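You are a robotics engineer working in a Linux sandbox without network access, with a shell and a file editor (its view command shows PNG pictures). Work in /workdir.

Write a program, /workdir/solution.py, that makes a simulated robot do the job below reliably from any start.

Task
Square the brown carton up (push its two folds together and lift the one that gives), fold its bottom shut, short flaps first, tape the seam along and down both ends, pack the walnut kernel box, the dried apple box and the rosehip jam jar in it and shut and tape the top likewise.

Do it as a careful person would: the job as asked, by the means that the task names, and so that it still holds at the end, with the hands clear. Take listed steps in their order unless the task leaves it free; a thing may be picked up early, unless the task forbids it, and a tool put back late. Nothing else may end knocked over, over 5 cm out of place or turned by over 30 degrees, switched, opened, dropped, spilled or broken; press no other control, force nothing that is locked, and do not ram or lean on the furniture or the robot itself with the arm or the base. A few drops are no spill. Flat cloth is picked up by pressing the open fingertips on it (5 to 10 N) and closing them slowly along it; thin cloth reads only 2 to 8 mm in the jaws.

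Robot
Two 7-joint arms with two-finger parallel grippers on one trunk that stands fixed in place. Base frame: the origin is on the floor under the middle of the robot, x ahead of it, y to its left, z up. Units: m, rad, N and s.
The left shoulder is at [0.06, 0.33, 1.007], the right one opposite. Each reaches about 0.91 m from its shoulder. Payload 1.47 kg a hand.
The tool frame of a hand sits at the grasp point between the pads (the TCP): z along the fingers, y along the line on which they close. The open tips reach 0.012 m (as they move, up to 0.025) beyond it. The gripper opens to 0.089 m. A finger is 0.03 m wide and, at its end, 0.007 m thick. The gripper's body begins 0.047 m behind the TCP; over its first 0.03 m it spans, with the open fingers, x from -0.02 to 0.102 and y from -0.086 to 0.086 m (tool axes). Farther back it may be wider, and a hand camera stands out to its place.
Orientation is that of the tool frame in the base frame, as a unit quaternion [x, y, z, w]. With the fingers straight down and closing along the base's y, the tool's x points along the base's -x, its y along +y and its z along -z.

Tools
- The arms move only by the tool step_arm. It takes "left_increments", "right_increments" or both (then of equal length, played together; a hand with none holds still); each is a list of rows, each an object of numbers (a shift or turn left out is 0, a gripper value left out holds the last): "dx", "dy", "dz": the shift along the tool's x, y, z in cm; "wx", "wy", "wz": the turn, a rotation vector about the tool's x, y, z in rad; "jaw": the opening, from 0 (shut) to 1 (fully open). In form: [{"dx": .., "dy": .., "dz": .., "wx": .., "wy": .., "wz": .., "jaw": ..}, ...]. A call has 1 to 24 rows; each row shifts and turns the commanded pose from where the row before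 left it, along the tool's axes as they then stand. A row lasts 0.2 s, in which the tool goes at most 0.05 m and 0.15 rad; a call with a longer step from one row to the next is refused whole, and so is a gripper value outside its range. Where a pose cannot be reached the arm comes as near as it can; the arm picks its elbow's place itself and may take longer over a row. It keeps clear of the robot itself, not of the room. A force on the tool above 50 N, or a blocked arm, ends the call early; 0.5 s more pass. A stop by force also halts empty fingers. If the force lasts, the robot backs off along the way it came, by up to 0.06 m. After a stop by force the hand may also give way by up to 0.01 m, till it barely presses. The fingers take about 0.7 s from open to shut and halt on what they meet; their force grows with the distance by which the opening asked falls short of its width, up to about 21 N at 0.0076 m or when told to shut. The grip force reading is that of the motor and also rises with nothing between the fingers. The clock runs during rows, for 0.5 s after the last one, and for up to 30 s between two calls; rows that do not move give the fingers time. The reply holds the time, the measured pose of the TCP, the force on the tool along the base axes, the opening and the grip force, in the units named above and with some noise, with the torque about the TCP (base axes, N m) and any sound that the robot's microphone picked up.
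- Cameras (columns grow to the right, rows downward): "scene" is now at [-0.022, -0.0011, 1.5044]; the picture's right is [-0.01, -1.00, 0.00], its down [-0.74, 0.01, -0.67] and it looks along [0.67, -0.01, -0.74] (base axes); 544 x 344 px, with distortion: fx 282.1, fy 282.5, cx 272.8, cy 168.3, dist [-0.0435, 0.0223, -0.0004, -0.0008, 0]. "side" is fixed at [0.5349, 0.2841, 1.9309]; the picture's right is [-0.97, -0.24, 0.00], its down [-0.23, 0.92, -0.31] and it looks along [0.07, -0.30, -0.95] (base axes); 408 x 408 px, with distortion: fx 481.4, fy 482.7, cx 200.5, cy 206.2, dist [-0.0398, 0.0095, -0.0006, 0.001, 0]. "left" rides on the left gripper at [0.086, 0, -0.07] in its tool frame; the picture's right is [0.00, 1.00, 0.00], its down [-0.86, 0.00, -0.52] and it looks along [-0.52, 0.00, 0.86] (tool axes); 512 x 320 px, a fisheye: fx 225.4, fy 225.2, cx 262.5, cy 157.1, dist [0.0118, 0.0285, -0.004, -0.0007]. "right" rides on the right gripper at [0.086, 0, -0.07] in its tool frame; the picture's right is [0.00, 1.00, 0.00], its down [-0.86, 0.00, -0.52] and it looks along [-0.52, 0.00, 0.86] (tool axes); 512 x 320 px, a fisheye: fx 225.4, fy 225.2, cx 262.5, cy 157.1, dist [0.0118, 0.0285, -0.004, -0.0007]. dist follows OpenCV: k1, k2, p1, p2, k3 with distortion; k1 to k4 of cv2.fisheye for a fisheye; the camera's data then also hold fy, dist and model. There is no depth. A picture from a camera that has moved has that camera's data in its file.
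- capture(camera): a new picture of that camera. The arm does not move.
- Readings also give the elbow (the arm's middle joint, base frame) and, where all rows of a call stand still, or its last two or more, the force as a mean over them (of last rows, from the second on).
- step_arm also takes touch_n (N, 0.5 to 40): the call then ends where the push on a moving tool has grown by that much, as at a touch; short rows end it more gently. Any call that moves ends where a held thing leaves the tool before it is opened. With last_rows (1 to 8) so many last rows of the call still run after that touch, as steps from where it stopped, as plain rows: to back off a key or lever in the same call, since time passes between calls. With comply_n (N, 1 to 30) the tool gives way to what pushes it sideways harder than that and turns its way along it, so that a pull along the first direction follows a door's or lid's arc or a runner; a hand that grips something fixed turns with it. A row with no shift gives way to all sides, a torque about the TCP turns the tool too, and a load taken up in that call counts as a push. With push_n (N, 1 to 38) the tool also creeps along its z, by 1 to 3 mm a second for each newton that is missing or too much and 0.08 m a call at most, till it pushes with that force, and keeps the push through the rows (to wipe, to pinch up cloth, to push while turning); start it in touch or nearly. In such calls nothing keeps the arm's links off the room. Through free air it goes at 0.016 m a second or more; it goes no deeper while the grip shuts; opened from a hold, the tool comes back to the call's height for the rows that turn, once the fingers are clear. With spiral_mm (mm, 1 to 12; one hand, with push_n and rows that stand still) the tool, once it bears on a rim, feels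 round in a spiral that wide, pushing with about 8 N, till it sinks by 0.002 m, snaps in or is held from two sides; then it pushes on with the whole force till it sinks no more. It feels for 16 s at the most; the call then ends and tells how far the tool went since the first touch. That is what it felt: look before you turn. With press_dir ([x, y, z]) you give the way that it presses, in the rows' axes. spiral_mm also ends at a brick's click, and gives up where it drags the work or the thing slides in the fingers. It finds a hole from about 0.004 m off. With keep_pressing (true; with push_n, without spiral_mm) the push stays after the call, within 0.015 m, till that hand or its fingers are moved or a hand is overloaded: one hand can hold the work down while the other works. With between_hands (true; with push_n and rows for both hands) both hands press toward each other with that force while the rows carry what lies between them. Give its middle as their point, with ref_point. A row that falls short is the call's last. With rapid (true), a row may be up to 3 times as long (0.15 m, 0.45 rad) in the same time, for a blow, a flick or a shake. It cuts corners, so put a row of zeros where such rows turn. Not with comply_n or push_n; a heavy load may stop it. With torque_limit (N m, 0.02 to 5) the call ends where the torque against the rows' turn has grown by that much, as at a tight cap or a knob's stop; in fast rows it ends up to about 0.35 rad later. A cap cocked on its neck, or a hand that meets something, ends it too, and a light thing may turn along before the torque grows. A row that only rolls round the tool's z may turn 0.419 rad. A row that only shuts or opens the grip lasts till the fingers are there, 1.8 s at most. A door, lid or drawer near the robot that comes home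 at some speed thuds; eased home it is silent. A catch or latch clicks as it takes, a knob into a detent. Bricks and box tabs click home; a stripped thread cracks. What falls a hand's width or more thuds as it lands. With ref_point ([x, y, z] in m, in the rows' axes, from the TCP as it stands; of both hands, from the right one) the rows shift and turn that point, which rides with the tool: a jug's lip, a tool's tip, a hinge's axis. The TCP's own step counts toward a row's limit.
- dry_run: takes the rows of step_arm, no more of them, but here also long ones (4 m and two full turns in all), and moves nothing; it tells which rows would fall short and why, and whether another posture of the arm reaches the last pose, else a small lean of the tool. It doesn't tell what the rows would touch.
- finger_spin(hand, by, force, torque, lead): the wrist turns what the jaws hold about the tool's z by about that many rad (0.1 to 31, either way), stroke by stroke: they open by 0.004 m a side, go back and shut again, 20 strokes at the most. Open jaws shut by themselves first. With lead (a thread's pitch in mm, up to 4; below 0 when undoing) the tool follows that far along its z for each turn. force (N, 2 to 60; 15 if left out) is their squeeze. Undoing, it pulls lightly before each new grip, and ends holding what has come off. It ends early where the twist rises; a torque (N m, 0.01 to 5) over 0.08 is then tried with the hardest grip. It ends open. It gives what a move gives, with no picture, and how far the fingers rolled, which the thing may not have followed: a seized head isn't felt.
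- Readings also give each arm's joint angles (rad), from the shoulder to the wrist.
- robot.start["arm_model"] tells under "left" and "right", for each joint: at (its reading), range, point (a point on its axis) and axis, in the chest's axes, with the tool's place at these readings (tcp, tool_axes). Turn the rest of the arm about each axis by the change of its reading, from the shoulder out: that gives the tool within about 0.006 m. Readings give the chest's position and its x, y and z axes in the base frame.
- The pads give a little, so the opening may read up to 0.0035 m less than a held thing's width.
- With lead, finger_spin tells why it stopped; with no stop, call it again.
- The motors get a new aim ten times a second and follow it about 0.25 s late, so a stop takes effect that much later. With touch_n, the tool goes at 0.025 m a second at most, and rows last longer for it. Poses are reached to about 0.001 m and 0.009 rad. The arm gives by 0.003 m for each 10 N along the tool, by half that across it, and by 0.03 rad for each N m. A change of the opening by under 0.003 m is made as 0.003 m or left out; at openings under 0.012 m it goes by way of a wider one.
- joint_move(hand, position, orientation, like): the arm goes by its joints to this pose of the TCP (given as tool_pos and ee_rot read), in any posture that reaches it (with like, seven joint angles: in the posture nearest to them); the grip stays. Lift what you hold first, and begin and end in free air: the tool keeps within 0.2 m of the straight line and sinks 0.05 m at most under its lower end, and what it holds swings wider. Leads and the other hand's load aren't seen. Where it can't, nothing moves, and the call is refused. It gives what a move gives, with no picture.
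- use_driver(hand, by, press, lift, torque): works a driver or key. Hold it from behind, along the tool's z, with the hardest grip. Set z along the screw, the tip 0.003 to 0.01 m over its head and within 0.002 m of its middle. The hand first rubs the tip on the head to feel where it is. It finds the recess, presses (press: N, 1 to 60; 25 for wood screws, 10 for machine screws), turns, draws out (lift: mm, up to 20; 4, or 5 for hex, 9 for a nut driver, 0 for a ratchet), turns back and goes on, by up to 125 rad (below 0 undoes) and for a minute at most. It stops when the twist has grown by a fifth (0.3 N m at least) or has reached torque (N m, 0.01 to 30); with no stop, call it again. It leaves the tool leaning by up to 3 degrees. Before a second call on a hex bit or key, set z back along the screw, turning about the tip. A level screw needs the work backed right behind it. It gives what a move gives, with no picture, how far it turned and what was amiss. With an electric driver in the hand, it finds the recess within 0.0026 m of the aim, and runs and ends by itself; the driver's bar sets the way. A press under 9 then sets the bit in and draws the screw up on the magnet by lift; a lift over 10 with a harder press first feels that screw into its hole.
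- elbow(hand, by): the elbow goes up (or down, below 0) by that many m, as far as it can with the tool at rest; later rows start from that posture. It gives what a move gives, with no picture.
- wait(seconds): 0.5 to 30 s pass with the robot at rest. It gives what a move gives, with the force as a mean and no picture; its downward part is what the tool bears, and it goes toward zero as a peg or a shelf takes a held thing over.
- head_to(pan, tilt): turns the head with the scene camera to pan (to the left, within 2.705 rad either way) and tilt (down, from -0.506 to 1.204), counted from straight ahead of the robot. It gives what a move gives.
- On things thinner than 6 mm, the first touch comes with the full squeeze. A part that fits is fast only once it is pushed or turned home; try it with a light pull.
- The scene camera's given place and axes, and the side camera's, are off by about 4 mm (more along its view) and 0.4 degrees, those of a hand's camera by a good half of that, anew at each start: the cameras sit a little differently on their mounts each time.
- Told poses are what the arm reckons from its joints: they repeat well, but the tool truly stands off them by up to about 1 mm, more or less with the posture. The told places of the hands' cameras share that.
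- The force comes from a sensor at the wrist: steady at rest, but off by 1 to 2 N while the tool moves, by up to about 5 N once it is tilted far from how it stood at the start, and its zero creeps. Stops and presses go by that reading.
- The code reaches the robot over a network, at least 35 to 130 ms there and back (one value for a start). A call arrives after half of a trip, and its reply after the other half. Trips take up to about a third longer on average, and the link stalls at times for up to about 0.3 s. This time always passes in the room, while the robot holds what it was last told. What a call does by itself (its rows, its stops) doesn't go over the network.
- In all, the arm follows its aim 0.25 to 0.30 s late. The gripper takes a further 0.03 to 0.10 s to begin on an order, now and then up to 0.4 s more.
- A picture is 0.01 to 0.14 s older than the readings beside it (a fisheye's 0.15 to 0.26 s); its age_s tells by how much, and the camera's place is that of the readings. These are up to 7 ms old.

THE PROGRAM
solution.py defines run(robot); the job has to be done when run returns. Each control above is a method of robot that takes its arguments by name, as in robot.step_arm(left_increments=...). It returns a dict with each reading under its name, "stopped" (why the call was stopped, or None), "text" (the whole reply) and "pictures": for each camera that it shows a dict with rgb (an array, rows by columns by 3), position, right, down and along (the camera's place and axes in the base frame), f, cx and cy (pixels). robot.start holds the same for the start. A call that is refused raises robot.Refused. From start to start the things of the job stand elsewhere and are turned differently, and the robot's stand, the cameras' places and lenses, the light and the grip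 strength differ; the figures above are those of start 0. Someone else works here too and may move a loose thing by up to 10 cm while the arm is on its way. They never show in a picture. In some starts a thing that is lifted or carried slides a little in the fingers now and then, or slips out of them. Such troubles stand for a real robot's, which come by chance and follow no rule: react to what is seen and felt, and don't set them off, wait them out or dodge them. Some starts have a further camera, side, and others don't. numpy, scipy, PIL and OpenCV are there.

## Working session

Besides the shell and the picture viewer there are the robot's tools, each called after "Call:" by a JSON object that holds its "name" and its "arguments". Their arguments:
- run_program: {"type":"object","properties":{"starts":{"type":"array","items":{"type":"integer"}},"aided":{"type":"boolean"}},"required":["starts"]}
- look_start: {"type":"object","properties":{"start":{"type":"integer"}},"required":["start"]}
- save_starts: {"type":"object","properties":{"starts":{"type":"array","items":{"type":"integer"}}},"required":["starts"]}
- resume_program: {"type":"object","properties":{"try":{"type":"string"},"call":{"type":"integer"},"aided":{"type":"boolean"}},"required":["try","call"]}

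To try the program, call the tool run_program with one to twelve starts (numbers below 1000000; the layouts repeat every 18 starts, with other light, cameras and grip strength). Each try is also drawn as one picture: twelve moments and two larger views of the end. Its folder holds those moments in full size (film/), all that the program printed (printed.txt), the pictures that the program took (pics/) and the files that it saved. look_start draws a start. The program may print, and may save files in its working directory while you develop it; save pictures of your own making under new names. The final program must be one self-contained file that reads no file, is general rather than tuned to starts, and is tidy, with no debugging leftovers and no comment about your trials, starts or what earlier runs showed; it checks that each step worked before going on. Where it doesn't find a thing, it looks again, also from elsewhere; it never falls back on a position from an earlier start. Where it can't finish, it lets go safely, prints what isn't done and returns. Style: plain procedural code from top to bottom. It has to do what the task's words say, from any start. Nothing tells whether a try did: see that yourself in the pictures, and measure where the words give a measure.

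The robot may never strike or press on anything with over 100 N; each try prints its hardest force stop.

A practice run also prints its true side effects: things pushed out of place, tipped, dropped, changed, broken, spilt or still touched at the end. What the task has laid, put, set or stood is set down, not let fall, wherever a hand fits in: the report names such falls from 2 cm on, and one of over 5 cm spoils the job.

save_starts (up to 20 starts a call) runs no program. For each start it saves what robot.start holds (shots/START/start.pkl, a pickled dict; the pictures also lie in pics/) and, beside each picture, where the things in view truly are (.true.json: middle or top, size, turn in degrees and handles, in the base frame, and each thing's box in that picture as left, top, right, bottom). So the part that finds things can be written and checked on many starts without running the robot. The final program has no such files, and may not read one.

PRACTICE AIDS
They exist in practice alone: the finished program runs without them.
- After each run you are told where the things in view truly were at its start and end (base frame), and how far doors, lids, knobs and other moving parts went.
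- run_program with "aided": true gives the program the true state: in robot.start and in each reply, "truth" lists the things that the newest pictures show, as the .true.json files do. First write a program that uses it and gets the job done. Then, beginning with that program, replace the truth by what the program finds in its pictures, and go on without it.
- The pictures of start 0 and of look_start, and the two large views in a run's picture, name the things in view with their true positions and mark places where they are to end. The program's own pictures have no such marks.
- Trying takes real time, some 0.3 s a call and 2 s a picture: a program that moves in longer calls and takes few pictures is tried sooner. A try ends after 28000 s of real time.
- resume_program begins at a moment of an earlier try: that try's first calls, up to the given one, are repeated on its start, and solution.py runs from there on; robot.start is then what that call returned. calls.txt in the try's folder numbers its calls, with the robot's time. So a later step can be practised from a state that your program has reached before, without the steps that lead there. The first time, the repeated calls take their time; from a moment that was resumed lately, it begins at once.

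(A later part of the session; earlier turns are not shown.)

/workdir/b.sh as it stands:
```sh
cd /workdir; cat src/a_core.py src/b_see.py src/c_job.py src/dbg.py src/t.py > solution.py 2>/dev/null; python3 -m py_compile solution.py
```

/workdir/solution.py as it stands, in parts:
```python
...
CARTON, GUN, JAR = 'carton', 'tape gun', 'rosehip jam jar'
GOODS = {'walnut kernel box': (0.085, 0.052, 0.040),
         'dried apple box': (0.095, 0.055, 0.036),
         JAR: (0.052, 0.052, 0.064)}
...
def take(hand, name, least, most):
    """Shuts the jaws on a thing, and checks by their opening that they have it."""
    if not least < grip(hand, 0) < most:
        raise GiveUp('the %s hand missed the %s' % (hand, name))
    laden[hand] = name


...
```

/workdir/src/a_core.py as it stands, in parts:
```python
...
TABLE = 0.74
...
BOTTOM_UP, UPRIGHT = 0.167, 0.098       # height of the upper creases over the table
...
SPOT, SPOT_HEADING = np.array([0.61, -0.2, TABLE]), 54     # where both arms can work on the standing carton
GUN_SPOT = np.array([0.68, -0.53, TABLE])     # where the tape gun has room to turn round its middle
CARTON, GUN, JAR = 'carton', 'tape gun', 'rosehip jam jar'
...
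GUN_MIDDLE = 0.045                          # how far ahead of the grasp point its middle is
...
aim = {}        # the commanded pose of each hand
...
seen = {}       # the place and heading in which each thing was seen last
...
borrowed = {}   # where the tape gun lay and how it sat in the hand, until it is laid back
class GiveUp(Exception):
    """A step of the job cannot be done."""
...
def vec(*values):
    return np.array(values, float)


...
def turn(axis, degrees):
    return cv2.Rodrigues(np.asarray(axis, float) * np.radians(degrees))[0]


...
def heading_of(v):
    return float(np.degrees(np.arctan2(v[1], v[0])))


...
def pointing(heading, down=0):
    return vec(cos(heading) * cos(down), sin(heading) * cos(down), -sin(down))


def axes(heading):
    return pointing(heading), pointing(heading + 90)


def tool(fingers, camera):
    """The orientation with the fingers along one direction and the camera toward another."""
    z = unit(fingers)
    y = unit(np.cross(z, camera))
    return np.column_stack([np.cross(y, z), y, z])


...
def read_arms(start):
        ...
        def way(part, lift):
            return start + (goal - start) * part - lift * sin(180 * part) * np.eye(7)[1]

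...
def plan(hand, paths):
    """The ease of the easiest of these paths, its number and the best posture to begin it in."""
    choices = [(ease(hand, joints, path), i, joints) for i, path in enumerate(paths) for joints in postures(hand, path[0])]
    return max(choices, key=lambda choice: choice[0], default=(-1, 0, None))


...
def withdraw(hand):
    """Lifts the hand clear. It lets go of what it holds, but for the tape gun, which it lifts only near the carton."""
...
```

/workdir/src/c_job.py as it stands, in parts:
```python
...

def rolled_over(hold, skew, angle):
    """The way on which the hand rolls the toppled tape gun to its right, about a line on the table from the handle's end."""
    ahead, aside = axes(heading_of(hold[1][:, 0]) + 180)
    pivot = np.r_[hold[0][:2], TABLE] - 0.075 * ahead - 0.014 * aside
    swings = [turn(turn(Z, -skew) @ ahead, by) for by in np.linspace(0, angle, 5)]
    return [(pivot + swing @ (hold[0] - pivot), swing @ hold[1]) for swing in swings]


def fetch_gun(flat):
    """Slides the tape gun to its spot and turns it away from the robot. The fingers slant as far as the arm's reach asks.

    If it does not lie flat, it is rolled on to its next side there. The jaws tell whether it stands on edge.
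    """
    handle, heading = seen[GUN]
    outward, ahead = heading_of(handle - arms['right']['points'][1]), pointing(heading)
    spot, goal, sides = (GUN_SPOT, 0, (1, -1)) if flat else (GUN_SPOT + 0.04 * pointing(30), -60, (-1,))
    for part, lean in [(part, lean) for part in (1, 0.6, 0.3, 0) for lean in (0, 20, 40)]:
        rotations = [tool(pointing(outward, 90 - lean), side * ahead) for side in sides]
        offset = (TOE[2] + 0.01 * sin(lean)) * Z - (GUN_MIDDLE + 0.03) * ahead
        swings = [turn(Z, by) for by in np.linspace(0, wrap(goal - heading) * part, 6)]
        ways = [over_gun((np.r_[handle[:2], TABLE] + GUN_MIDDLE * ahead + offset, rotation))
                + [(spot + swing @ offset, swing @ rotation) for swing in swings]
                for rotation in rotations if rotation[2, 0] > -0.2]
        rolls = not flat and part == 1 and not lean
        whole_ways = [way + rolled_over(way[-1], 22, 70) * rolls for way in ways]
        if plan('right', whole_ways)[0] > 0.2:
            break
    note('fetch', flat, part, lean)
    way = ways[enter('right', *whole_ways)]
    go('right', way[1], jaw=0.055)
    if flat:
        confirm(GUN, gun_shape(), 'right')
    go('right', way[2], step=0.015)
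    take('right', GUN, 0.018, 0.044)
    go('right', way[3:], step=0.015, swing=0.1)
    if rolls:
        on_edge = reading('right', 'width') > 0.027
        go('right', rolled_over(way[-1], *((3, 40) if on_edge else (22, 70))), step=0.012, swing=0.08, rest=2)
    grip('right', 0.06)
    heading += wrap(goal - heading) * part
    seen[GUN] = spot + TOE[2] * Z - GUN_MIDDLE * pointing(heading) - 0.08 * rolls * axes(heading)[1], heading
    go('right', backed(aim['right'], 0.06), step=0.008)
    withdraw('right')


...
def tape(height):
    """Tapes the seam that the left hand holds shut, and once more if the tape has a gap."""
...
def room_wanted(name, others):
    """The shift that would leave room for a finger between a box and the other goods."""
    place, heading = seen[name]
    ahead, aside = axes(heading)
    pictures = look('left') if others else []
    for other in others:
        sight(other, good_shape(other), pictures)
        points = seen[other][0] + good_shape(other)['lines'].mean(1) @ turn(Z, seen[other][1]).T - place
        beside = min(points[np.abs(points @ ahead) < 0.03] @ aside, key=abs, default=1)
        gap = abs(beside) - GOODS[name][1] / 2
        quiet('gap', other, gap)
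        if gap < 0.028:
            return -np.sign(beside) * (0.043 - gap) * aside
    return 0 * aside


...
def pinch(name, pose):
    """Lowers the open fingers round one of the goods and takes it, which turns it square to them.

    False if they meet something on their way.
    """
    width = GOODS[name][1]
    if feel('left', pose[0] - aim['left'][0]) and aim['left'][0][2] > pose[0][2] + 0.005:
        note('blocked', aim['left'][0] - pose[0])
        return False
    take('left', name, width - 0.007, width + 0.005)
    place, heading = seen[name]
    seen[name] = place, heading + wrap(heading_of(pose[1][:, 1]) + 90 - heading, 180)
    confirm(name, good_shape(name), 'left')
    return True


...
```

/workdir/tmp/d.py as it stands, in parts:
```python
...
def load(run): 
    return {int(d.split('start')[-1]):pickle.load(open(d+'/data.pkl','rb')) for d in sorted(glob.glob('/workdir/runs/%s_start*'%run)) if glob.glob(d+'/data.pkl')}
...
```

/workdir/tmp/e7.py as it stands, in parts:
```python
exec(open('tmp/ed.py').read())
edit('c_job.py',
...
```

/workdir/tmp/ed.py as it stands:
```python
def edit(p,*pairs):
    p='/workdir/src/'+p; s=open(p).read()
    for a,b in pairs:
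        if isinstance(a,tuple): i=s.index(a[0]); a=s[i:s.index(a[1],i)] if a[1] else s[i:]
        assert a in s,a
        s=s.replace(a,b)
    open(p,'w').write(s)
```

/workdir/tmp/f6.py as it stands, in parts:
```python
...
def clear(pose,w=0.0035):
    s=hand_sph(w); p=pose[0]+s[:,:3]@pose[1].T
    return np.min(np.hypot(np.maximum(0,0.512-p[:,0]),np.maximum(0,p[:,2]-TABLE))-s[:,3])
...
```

```bash
cd /workdir && cat > tmp/g7.py <<'E'
import pickle,sys
from multiprocessing import Pool
exec(open('/workdir/src/a_core.py').read()+open('/workdir/src/b_see.py').read()+open('/workdir/src/c_job.py').read())
read_arms(pickle.load(open('/workdir/shots/0/start.pkl','rb')))
log=[]
def note(*a): log.append(a[2:])
def enter(hand,*paths):
    s,i,j=plan(hand,paths)
    if s<0: raise GiveUp('x')
    return i
def nop(*a,**k): pass
go=take=grip=withdraw=confirm=nop
def reading(*a): return 0.03
aim['right']=(np.zeros(3),np.eye(3))
def sim(a):
    x,y,h=a; log.clear()
    seen[GUN]=vec(x,y,TABLE+0.032)-GUN_MIDDLE*pointing(h),h
    try:
        for _ in range(4):
            fetch_gun(False)
            if log[-1]==(1,0): break
        else: return 'LOOP'
    except GiveUp: return 'X'
    return '/'.join('%g,%d'%l for l in log[:-1]) or '.'
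if __name__=='__main__':
    H=list(range(-180,180,30))
    with Pool(8) as p:
        for x,y in [(0.6,-0.42),(0.72,-0.505),(0.62,-0.62),(0.8,-0.36),(0.8,-0.6),(0.88,-0.45)]:
            print(x,y,*['%d:%s'%(h,r) for h,r in zip(H,p.map(sim,[(x,y,h) for h in H]))])
E
nproc; OMP_NUM_THREADS=1 timeout 550 python3 tmp/g7.py
```

```text
2
0.6 -0.42 -180:1,20 -150:1,20 -120:. -90:. -60:. -30:. 0:0.6,0 30:X 60:0.6,40 90:X 120:LOOP 150:1,20
0.72 -0.505 -180:1,20 -150:1,20 -120:. -90:. -60:. -30:. 0:X 30:X 60:LOOP 90:X 120:LOOP 150:1,20
0.62 -0.62 -180:1,20 -150:1,20 -120:. -90:. -60:. -30:. 0:X 30:X 60:LOOP 90:X 120:LOOP 150:1,20
0.8 -0.36 -180:0.6,40 -150:1,40 -120:1,20 -90:1,20 -60:. -30:. 0:0.6,0 30:X 60:LOOP 90:LOOP 120:LOOP 150:0.3,40/1,20
0.8 -0.6 -180:0,40/1,20 -150:1,40 -120:1,40 -90:1,20 -60:X -30:. 0:X 30:X 60:LOOP 90:X 120:LOOP 150:X
0.88 -0.45 -180:X -150:X -120:X -90:1,40 -60:1,20 -30:X 0:X 30:X 60:LOOP 90:X 120:X 150:X
```

```bash
cd /workdir && python3 - <<'E'
exec(open('tmp/ed.py').read())
edit('c_job.py',("def rolled_over(hold, skew, angle):","def rolled_over(hold, heading, skew, angle):"),
("""    ahead, aside = axes(heading_of(hold[1][:, 0]) + 180)
""","""    ahead, aside = axes(heading)
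"""),("turn(turn(Z, -skew) @ ahead, by)","turn(pointing(heading - skew), by)"),
("""    spot, goal, sides = (GUN_SPOT, 0, (1, -1)) if flat else (GUN_SPOT + 0.04 * pointing(30), -60, (-1,))
""","""    spot, goal = (GUN_SPOT, 0) if flat else (GUN_SPOT + 0.04 * pointing(30), -60)
"""),
("""        rotations = [tool(pointing(outward, 90 - lean), side * ahead) for side in sides]
""","""        fingers = pointing(outward, 90 - lean)
        clear_of_roll = fingers if flat else fingers + max(0, 0.55 - fingers @ ahead) * ahead
        rotations = [tool(clear_of_roll, ahead), tool(fingers, -ahead)]
"""),
("rolled_over(way[-1], 22, 70)","rolled_over(way[-1], goal, 22, 70)"),
("rolled_over(way[-1], *((3, 40)","rolled_over(way[-1], goal, *((3, 40)"))
E
OMP_NUM_THREADS=1 timeout 550 python3 tmp/g7.py
```

```text
0.6 -0.42 -180:1,20 -150:1,20 -120:. -90:. -60:. -30:. 0:1,20 30:1,20 60:1,20 90:0.6,0/1,20 120:0.3,20/1,40 150:1,20
0.72 -0.505 -180:1,20 -150:1,20 -120:. -90:. -60:. -30:. 0:1,20 30:1,20 60:1,20 90:0.6,0/1,20 120:0.3,20/1,40 150:1,20
0.62 -0.62 -180:1,20 -150:1,20 -120:. -90:. -60:. -30:. 0:1,20 30:1,20 60:1,40 90:0.6,0/1,20 120:0.3,20/1,40 150:1,20
0.8 -0.36 -180:0.6,40 -150:1,40 -120:1,20 -90:1,20 -60:. -30:. 0:1,20 30:1,20 60:1,20 90:0.6,20/1,20 120:0.3,20/1,40 150:0.3,40/1,20
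0.8 -0.6 -180:0,40/1,20 -150:1,40 -120:1,40 -90:1,20 -60:1,20 -30:. 0:1,20 30:1,20 60:0.6,40 90:0,40/0.6,0/1,20 120:0.3,40/1,40 150:X
0.88 -0.45 -180:X -150:X -120:X -90:1,40 -60:1,20 -30:1,20 0:1,20 30:1,20 60:1,40 90:0,40/0.6,0/1,20 120:X 150:X
```

```bash
cd /workdir && cat > src/t.py <<'E'
@guarded
def run(robot):
    seen[GUN] = vec(0.72, -0.42, TABLE + 0.032), -10
    borrowed['place'] = vec(0.64, -0.53, TABLE + 0.032), -10
    seen[CARTON] = SPOT, SPOT_HEADING
    withdraw('right')
    tape(BOTTOM_UP)
E
sh b.sh
```

```text
(no output)
```

Call:
{"name": "resume_program", "arguments": {"try": "102_start80", "call": 251, "aided": true}}

```text
start 80: the program ran to its end; ended at 797 s after 176 calls; force stops 0; side effects: parcel back bottom is still touched; parcel front bottom is still touched; parcel gun is still touched; picture: runs/104_start80/film.png
truly, at the start (base frame, m): brown carton middle [0.632, -0.267, 0.742], turned -62.0 degrees; walnut kernel box middle [0.71, 0.066, 0.769], turned 35.0 degrees; brown carton inside top [0.594, -0.286, 0.813], turned -62.0 degrees; dried apple box middle [0.765, -0.012, 0.767], turned 40.0 degrees; rosehip jam jar middle [0.658, 0.142, 0.781], turned 45.0 degrees; brown carton left bottom flap middle [0.547, -0.277, 0.748], turned to 0.0 degrees (shut 90.0, open 0.0); brown carton front bottom flap middle [0.557, -0.306, 0.742], turned to 0.0 degrees (shut 90.0, open 0.0); brown carton left wall middle [0.618, -0.24, 0.748], turned to 2.0 degrees (shut 90.0, open 0.0); brown carton back bottom flap middle [0.622, -0.43, 0.751], turned to 0.0 degrees (shut 90.0, open 0.0); brown carton back wall middle [0.697, -0.391, 0.751], turned to 178.0 degrees (shut 90.0, open 0.0); brown carton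 left top flap middle [0.688, -0.203, 0.748], turned to 0.0 degrees (shut 90.0, open 0.0); brown carton front top flap middle [0.706, -0.228, 0.742], turned to 0.0 degrees (shut 90.0, open 0.0)
truly, at the end (base frame, m): brown carton middle [0.59, -0.245, 0.859], turned -23.0 degrees; walnut kernel box middle [0.71, 0.066, 0.769], turned 35.0 degrees; brown carton inside top [0.619, -0.179, 0.901], turned -23.0 degrees; dried apple box middle [0.765, -0.012, 0.767], turned 40.0 degrees; rosehip jam jar middle [0.658, 0.142, 0.781], turned 45.0 degrees; brown carton left bottom flap middle [0.56, -0.156, 0.904], turned to 89.4 degrees (shut 90.0, open 0.0); blue tape gun middle [0.859, -0.303, 0.987], turned 164.0 degrees; brown carton left wall middle [0.528, -0.14, 0.859], turned to 87.2 degrees (shut 90.0, open 0.0); brown carton front bottom flap middle [0.604, -0.213, 0.913], turned to 81.0 degrees (shut 90.0, open 0.0); brown carton back bottom flap middle [0.639, -0.148, 0.912], turned to 82.7 degrees (shut 90.0, open 0.0); brown carton back wall middle [0.653, -0.116, 0.859], turned to 92.8 degrees (shut 90.0, open 0.0); brown carton right bottom flap middle [0.683, -0.205, 0.904], turned to 89.5 degrees (shut 90.0, open 0.0); brown carton left top flap middle [0.528, -0.14, 0.779], turned to 0.0 degrees (shut 90.0, open 0.0); brown carton front top flap middle [0.591, -0.245, 0.775], turned to 0.4 degrees (shut 90.0, open 0.0); brown carton right wall middle [0.715, -0.221, 0.859], turned to 87.2 degrees (shut 90.0, open 0.0); brown carton right top flap middle [0.715, -0.221, 0.779], turned to 0.8 degrees (shut 90.0, open 0.0)
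truly, parts that move: brown carton left bottom flap turns from 90 (shut) to 0 (open) degrees: 0 at the start, 0 to 89.5 on the way, 89.4 at the end; brown carton front bottom flap turns from 90 (shut) to 0 (open) degrees: 0 at the start, 0 to 83 on the way, 81 at the end; brown carton left wall turns from 90 (shut) to 0 (open) degrees: 2 at the start, 2 to 87.2 on the way, 87.2 at the end; brown carton back bottom flap turns from 90 (shut) to 0 (open) degrees: 0 at the start, 0 to 84.1 on the way, 82.7 at the end; brown carton back wall turns from 90 (shut) to 0 (open) degrees: 178 at the start, 92.8 to 178 on the way, 92.8 at the end; brown carton left top flap turns from 90 (shut) to 0 (open) degrees: 0 at the start, 0 to 0 on the way, 0 at the end; brown carton front top flap turns from 90 (shut) to 0 (open) degrees: 0 at the start, -1.4 to 0.7 on the way, 0.4 at the end; brown carton right bottom flap turns from 90 (shut) to 0 (open) degrees: 89.5 at the start, 89.4 to 89.5 on the way, 89.5 at the end
#4 UNSEEN tape/run_tape/take_gun/find_gun tape gun (0.615 -0.334 -22) q0.68 moved 136 err -11 6 -20.6 
#4 shows [0.621 -0.304 0.772] -3.6 1.185
#7 UNSEEN tape/run_tape/take_gun/find_gun tape gun (0.615 -0.333 -20) q0.61 moved 30  
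#7 shows [0.620 -0.311 0.772] 0.856 1.143
#7 fetch False 1 20
#23 UNSEEN tape/run_tape/take_gun/find_gun tape gun (0.669 -0.478 -82) q0.55 moved 25 err -9 9 -21.8 
#23 shows [0.689 -0.471 0.772] -58.8 1.023
#26 UNSEEN tape/run_tape/take_gun/find_gun tape gun (0.667 -0.479 -80) q0.55 moved 23 err -9 7 -20.2 
#26 shows [0.689 -0.471 0.772] -58.8 1.035
#26 fetch False 1 0
#45 UNSEEN tape/run_tape/take_gun/find_gun tape gun (0.606 -0.491 -96) q0.55 moved 27 err 5 -1 -9.9 
#45 shows [0.624 -0.488 0.772] -86.6 0.855
#48 UNSEEN tape/run_tape/take_gun/find_gun tape gun (0.606 -0.494 -91) q0.50 moved 19 err 8 -0 -4.9 
#48 shows [0.623 -0.478 0.772] -86.1 0.858
#48 fetch False 1 0
#83 !! tape:1468/attempt:471/run_tape:1462/tape_seam:1388 step_arm right hand out of reach, approached as far as the arm can: row 14 (row 14: the arm is stretched; short by 0.027 m and 0.035 rad) F [-1.000 -1.000 5.0] [-0.0000 0.0000 -5.0]
Trying again, because the right hand cannot reach its place.
#114 !! tape:1468/attempt:471/run_tape:1462/tape_seam:1388 step_arm right hand out of reach, approached as far as the arm can: row 14 (row 14: the arm is stretched; short by 0.027 m and 0.035 rad) F [-0.0000 -0.0000 4.0] [-0.0000 0.0000 -5.0]
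Trying again, because the right hand cannot reach its place.
#145 !! tape:1468/attempt:471/run_tape:1462/tape_seam:1388 step_arm right hand out of reach, approached as far as the arm can: row 14 (row 14: the arm is stretched; short by 0.028 m and 0.035 rad) F [-1.000 1.000 4.0] [-0.0000 0.0000 -5.0]
Trying again, because the right hand cannot reach its place.
#176 !! tape:1468/attempt:471/run_tape:1462/tape_seam:1388 step_arm right hand out of reach, approached as far as the arm can: row 14 (row 14: the arm is stretched; short by 0.022 m and 0.035 rad) F [-1.000 0.0000 5.0] [0.0000 0.0000 -5.0]
#176 GIVEUP the right hand cannot reach its place
```

Call:
{"name": "resume_program", "arguments": {"try": "095_start80", "call": 144, "aided": true}}

```text
start 80: the program ran to its end; ended at 525 s after 128 calls; force stops 0; side effects: none; picture: runs/105_start80/film.png
truly, at the start (base frame, m): brown carton middle [0.632, -0.267, 0.742], turned -62.0 degrees; walnut kernel box middle [0.71, 0.066, 0.769], turned 35.0 degrees; brown carton inside top [0.594, -0.286, 0.813], turned -62.0 degrees; dried apple box middle [0.765, -0.012, 0.767], turned 40.0 degrees; rosehip jam jar middle [0.658, 0.142, 0.781], turned 45.0 degrees; brown carton left bottom flap middle [0.547, -0.277, 0.748], turned to 0.0 degrees (shut 90.0, open 0.0); brown carton front bottom flap middle [0.557, -0.306, 0.742], turned to 0.0 degrees (shut 90.0, open 0.0); brown carton left wall middle [0.618, -0.24, 0.748], turned to 2.0 degrees (shut 90.0, open 0.0); brown carton back bottom flap middle [0.622, -0.43, 0.751], turned to 0.0 degrees (shut 90.0, open 0.0); brown carton back wall middle [0.697, -0.391, 0.751], turned to 178.0 degrees (shut 90.0, open 0.0); brown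 carton left top flap middle [0.688, -0.203, 0.748], turned to 0.0 degrees (shut 90.0, open 0.0); brown carton front top flap middle [0.706, -0.228, 0.742], turned to 0.0 degrees (shut 90.0, open 0.0)
truly, at the end (base frame, m): brown carton middle [0.572, -0.26, 0.859], turned -35.0 degrees; walnut kernel box middle [0.71, 0.066, 0.769], turned 35.0 degrees; brown carton inside top [0.613, -0.201, 0.901], turned -35.0 degrees; dried apple box middle [0.765, -0.012, 0.767], turned 40.0 degrees; rosehip jam jar middle [0.658, 0.142, 0.781], turned 45.0 degrees; brown carton right bottom flap middle [0.67, -0.239, 0.903], turned to 89.9 degrees (shut 90.0, open 0.0); brown carton right wall middle [0.699, -0.261, 0.859], turned to 87.8 degrees (shut 90.0, open 0.0); brown carton back bottom flap middle [0.638, -0.174, 0.907], turned to 90.2 degrees (shut 90.0, open 0.0); brown carton left wall middle [0.532, -0.144, 0.859], turned to 87.8 degrees (shut 90.0, open 0.0); brown carton left bottom flap middle [0.56, -0.166, 0.903], turned to 89.9 degrees (shut 90.0, open 0.0); brown carton front bottom flap middle [0.593, -0.231, 0.907], turned to 90.2 degrees (shut 90.0, open 0.0); brown carton back wall middle [0.659, -0.145, 0.859], turned to 92.2 degrees (shut 90.0, open 0.0); brown carton left top flap middle [0.532, -0.144, 0.779], turned to 0.0 degrees (shut 90.0, open 0.0); brown carton right top flap middle [0.699, -0.261, 0.779], turned to -0.0 degrees (shut 90.0, open 0.0); brown carton front top flap middle [0.573, -0.26, 0.775], turned to 0.6 degrees (shut 90.0, open 0.0); blue tape gun middle [0.69, -0.521, 0.769], turned -10.0 degrees
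truly, parts that move: brown carton left bottom flap turns from 90 (shut) to 0 (open) degrees: 0 at the start, 0 to 90 on the way, 89.9 at the end; brown carton front bottom flap turns from 90 (shut) to 0 (open) degrees: 0 at the start, 0 to 90.3 on the way, 90.2 at the end; brown carton left wall turns from 90 (shut) to 0 (open) degrees: 2 at the start, 2 to 87.9 on the way, 87.8 at the end; brown carton back bottom flap turns from 90 (shut) to 0 (open) degrees: 0 at the start, 0 to 90.3 on the way, 90.2 at the end; brown carton back wall turns from 90 (shut) to 0 (open) degrees: 178 at the start, 92.1 to 178 on the way, 92.2 at the end; brown carton left top flap turns from 90 (shut) to 0 (open) degrees: 0 at the start, 0 to 0 on the way, 0 at the end; brown carton front top flap turns from 90 (shut) to 0 (open) degrees: 0 at the start, -0.2 to 0.8 on the way, 0.6 at the end; brown carton right bottom flap turns from 90 (shut) to 0 (open) degrees: 89.6 at the start, 89.5 to 90 on the way, 89.9 at the end
#3 UNSEEN tape/run_tape/take_gun/find_gun tape gun (0.786 -0.352 -122) q0.61 moved 95 err -2 12 0.2 
#3 shows [0.794 -0.356 0.772] -121.6 0.906
#6 UNSEEN tape/run_tape/take_gun/find_gun tape gun (0.783 -0.355 -126) q0.57 moved 11 err 1 11 -4.0 
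#6 shows [0.791 -0.357 0.772] -122.0 0.998
#6 fetch False 1 20
#22 UNSEEN tape/run_tape/take_gun/find_gun tape gun (0.681 -0.479 -69) q0.62 moved 14 err 1 0 -9.7 
#22 shows [0.695 -0.468 0.772] -59.2 0.947
#25 UNSEEN tape/run_tape/take_gun/find_gun tape gun (0.685 -0.468 -63) q0.62 moved 10 err -7 9 -3.8 
#25 shows [0.696 -0.470 0.772] -59.6 0.999
#25 fetch False 1 0
#128 DONE
```

```bash
cd /workdir && for f in runs/0[6-9]*/printed.txt; do g=$(grep -h -E "Trying again|Stopping|Taping again|GIVEUP" $f | sed -e 's/Trying again, because/T:/' | cut -c1-70 | uniq -c | sed -e 's/^ *//' | tr '\n' '|'); [ -n "$g" ] && echo "$(basename $(dirname $f)) $g"; done | grep -E "slip|slid" | cut -c1-230; ls runs | wc -l
```

```text
070_start47 1 #127 GIVEUP the tape gun slipped from the fingers|
072_start47 1 T: the dried apple box slipped from the fingers.|1 T: the tape gun slipped from the fingers.|
086_start58 1 T: the tape gun slipped from the fingers.|2 T: the right hand cannot reach its work.|1 Stopping, because the right hand cannot reach its work. Not done: tapi|3 T: the right hand cannot reach its work.|
095_start80 1 T: the tape gun slipped from the fingers.|2 T: the tape gun was not found.|1 Stopping, because the tape gun was not found. Not done: taping the bot|3 T: the tape gun was not found.|
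096_start80 1 T: the tape gun has slid far through the fingers.|1 T: the dried apple box is no longer where it was.|
169
```

```bash
cd /workdir && for f in runs/0[6-9]*/printed.txt; do grep -h -E "Trying again|Stopping|Taping again" $f | sed -e 's/Trying again, because/T:/' | cut -c1-75 | sort -u; done | sort | uniq -c | sort -rn | head -30; grep -l "The carton is packed" runs/*/printed.txt | wc -l; grep -l "left the tool" runs/*/printed.txt | tr '\n' ' '
```

```text
      7 T: the walnut kernel box is no longer where it was.
      6 T: the right hand cannot reach its place.
      6 T: the fingers met something on their way round the dried apple box.
      5 T: the dried apple box is no longer where it was.
      4 Taping again, because the tape has a gap.
      3 T: the tape gun slipped from the fingers.
      3 T: the tape gun is not in the hand.
      3 T: the right hand cannot reach its work.
      2 T: the walnut kernel box was missed.
      2 T: the tape gun is no longer where it was.
      2 T: the roller does not bear on the carton.
      2 T: the left fingertips did not get down beside the fold.
      2 T: the fingers met something on their way round the walnut kernel box.
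      2 T: the carton is no longer where it was.
      2 T: a short flap was not felt.
      2 Stopping, because the right hand cannot reach its work. Not done: taping th
      2 Stopping, because the fingers met something on their way round the walnut k
      1 T: the top of the walnut kernel box was not felt.
      1 T: the tape gun was not found.
      1 T: the tape gun has slid far through the fingers.
      1 T: the rosehip jam jar is no longer where it was.
      1 T: the rosehip jam jar cannot be got at.
      1 T: the left hand missed the dried apple box.
      1 T: the fold did not give.
      1 T: the fingers did not get down beside the walnut kernel box.
      1 T: the dried apple box slipped from the fingers.
      1 T: the arms were stopped: stopped in row 5 (left hand): the held thing left
      1 Stopping, because the tape gun was not found. Not done: taping the bottom, 
      1 Stopping, because the left fingertips did not get down beside the fold. Not
      1 Stopping, because the carton is not held down. Not done: taping the top.
23
runs/049_start8/printed.txt runs/053_start8/printed.txt runs/057_start8/printed.txt runs/063_start44/printed.txt runs/066_start43/printed.txt runs/067_start43/printed.txt runs/070_start47/printed.txt runs/070_start50/printed.txt runs/072_start47/printed.txt runs/075_start51/printed.txt runs/086_start58/printed.txt runs/086_start61/printed.txt runs/086_start63/printed.txt runs/086_start66/printed.txt runs/099_start80/printed.txt runs/102_start80/printed.txt 
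```

```bash
cd /workdir && python3 - <<'E'
exec(open('tmp/ed.py').read())
edit('c_job.py',("""    False if they meet something on their way.
    \"\"\"
    width = GOODS[name][1]
""","""    False if they meet something on their way. The jaws tell if a box has come to lie on its side.
    \"\"\"
    length, width, height = GOODS[name]
"""),
("""    take('left', name, width - 0.007, width + 0.005)
""","""    take('left', name, min(width, height) - 0.007, max(width, height) + 0.005)
    if name != JAR and abs(reading('left', 'width') - height) < abs(reading('left', 'width') - width):
        GOODS[name] = length, height, width
        raise GiveUp('the %s lies on its side' % name)
"""))
E
python3 mk.py; wc -l solution.py; grep -n "note\|quiet" solution.py | head
```

```text
1816 lines; longest 125 ; over 130: 0
1816 solution.py
817:    """Looks for a thing round where it was seen last. True if it shows; its place is then noted."""
1269:    """Takes the lying tape gun by its handle, and notes how it shows in the hand's camera when it sits right."""
```

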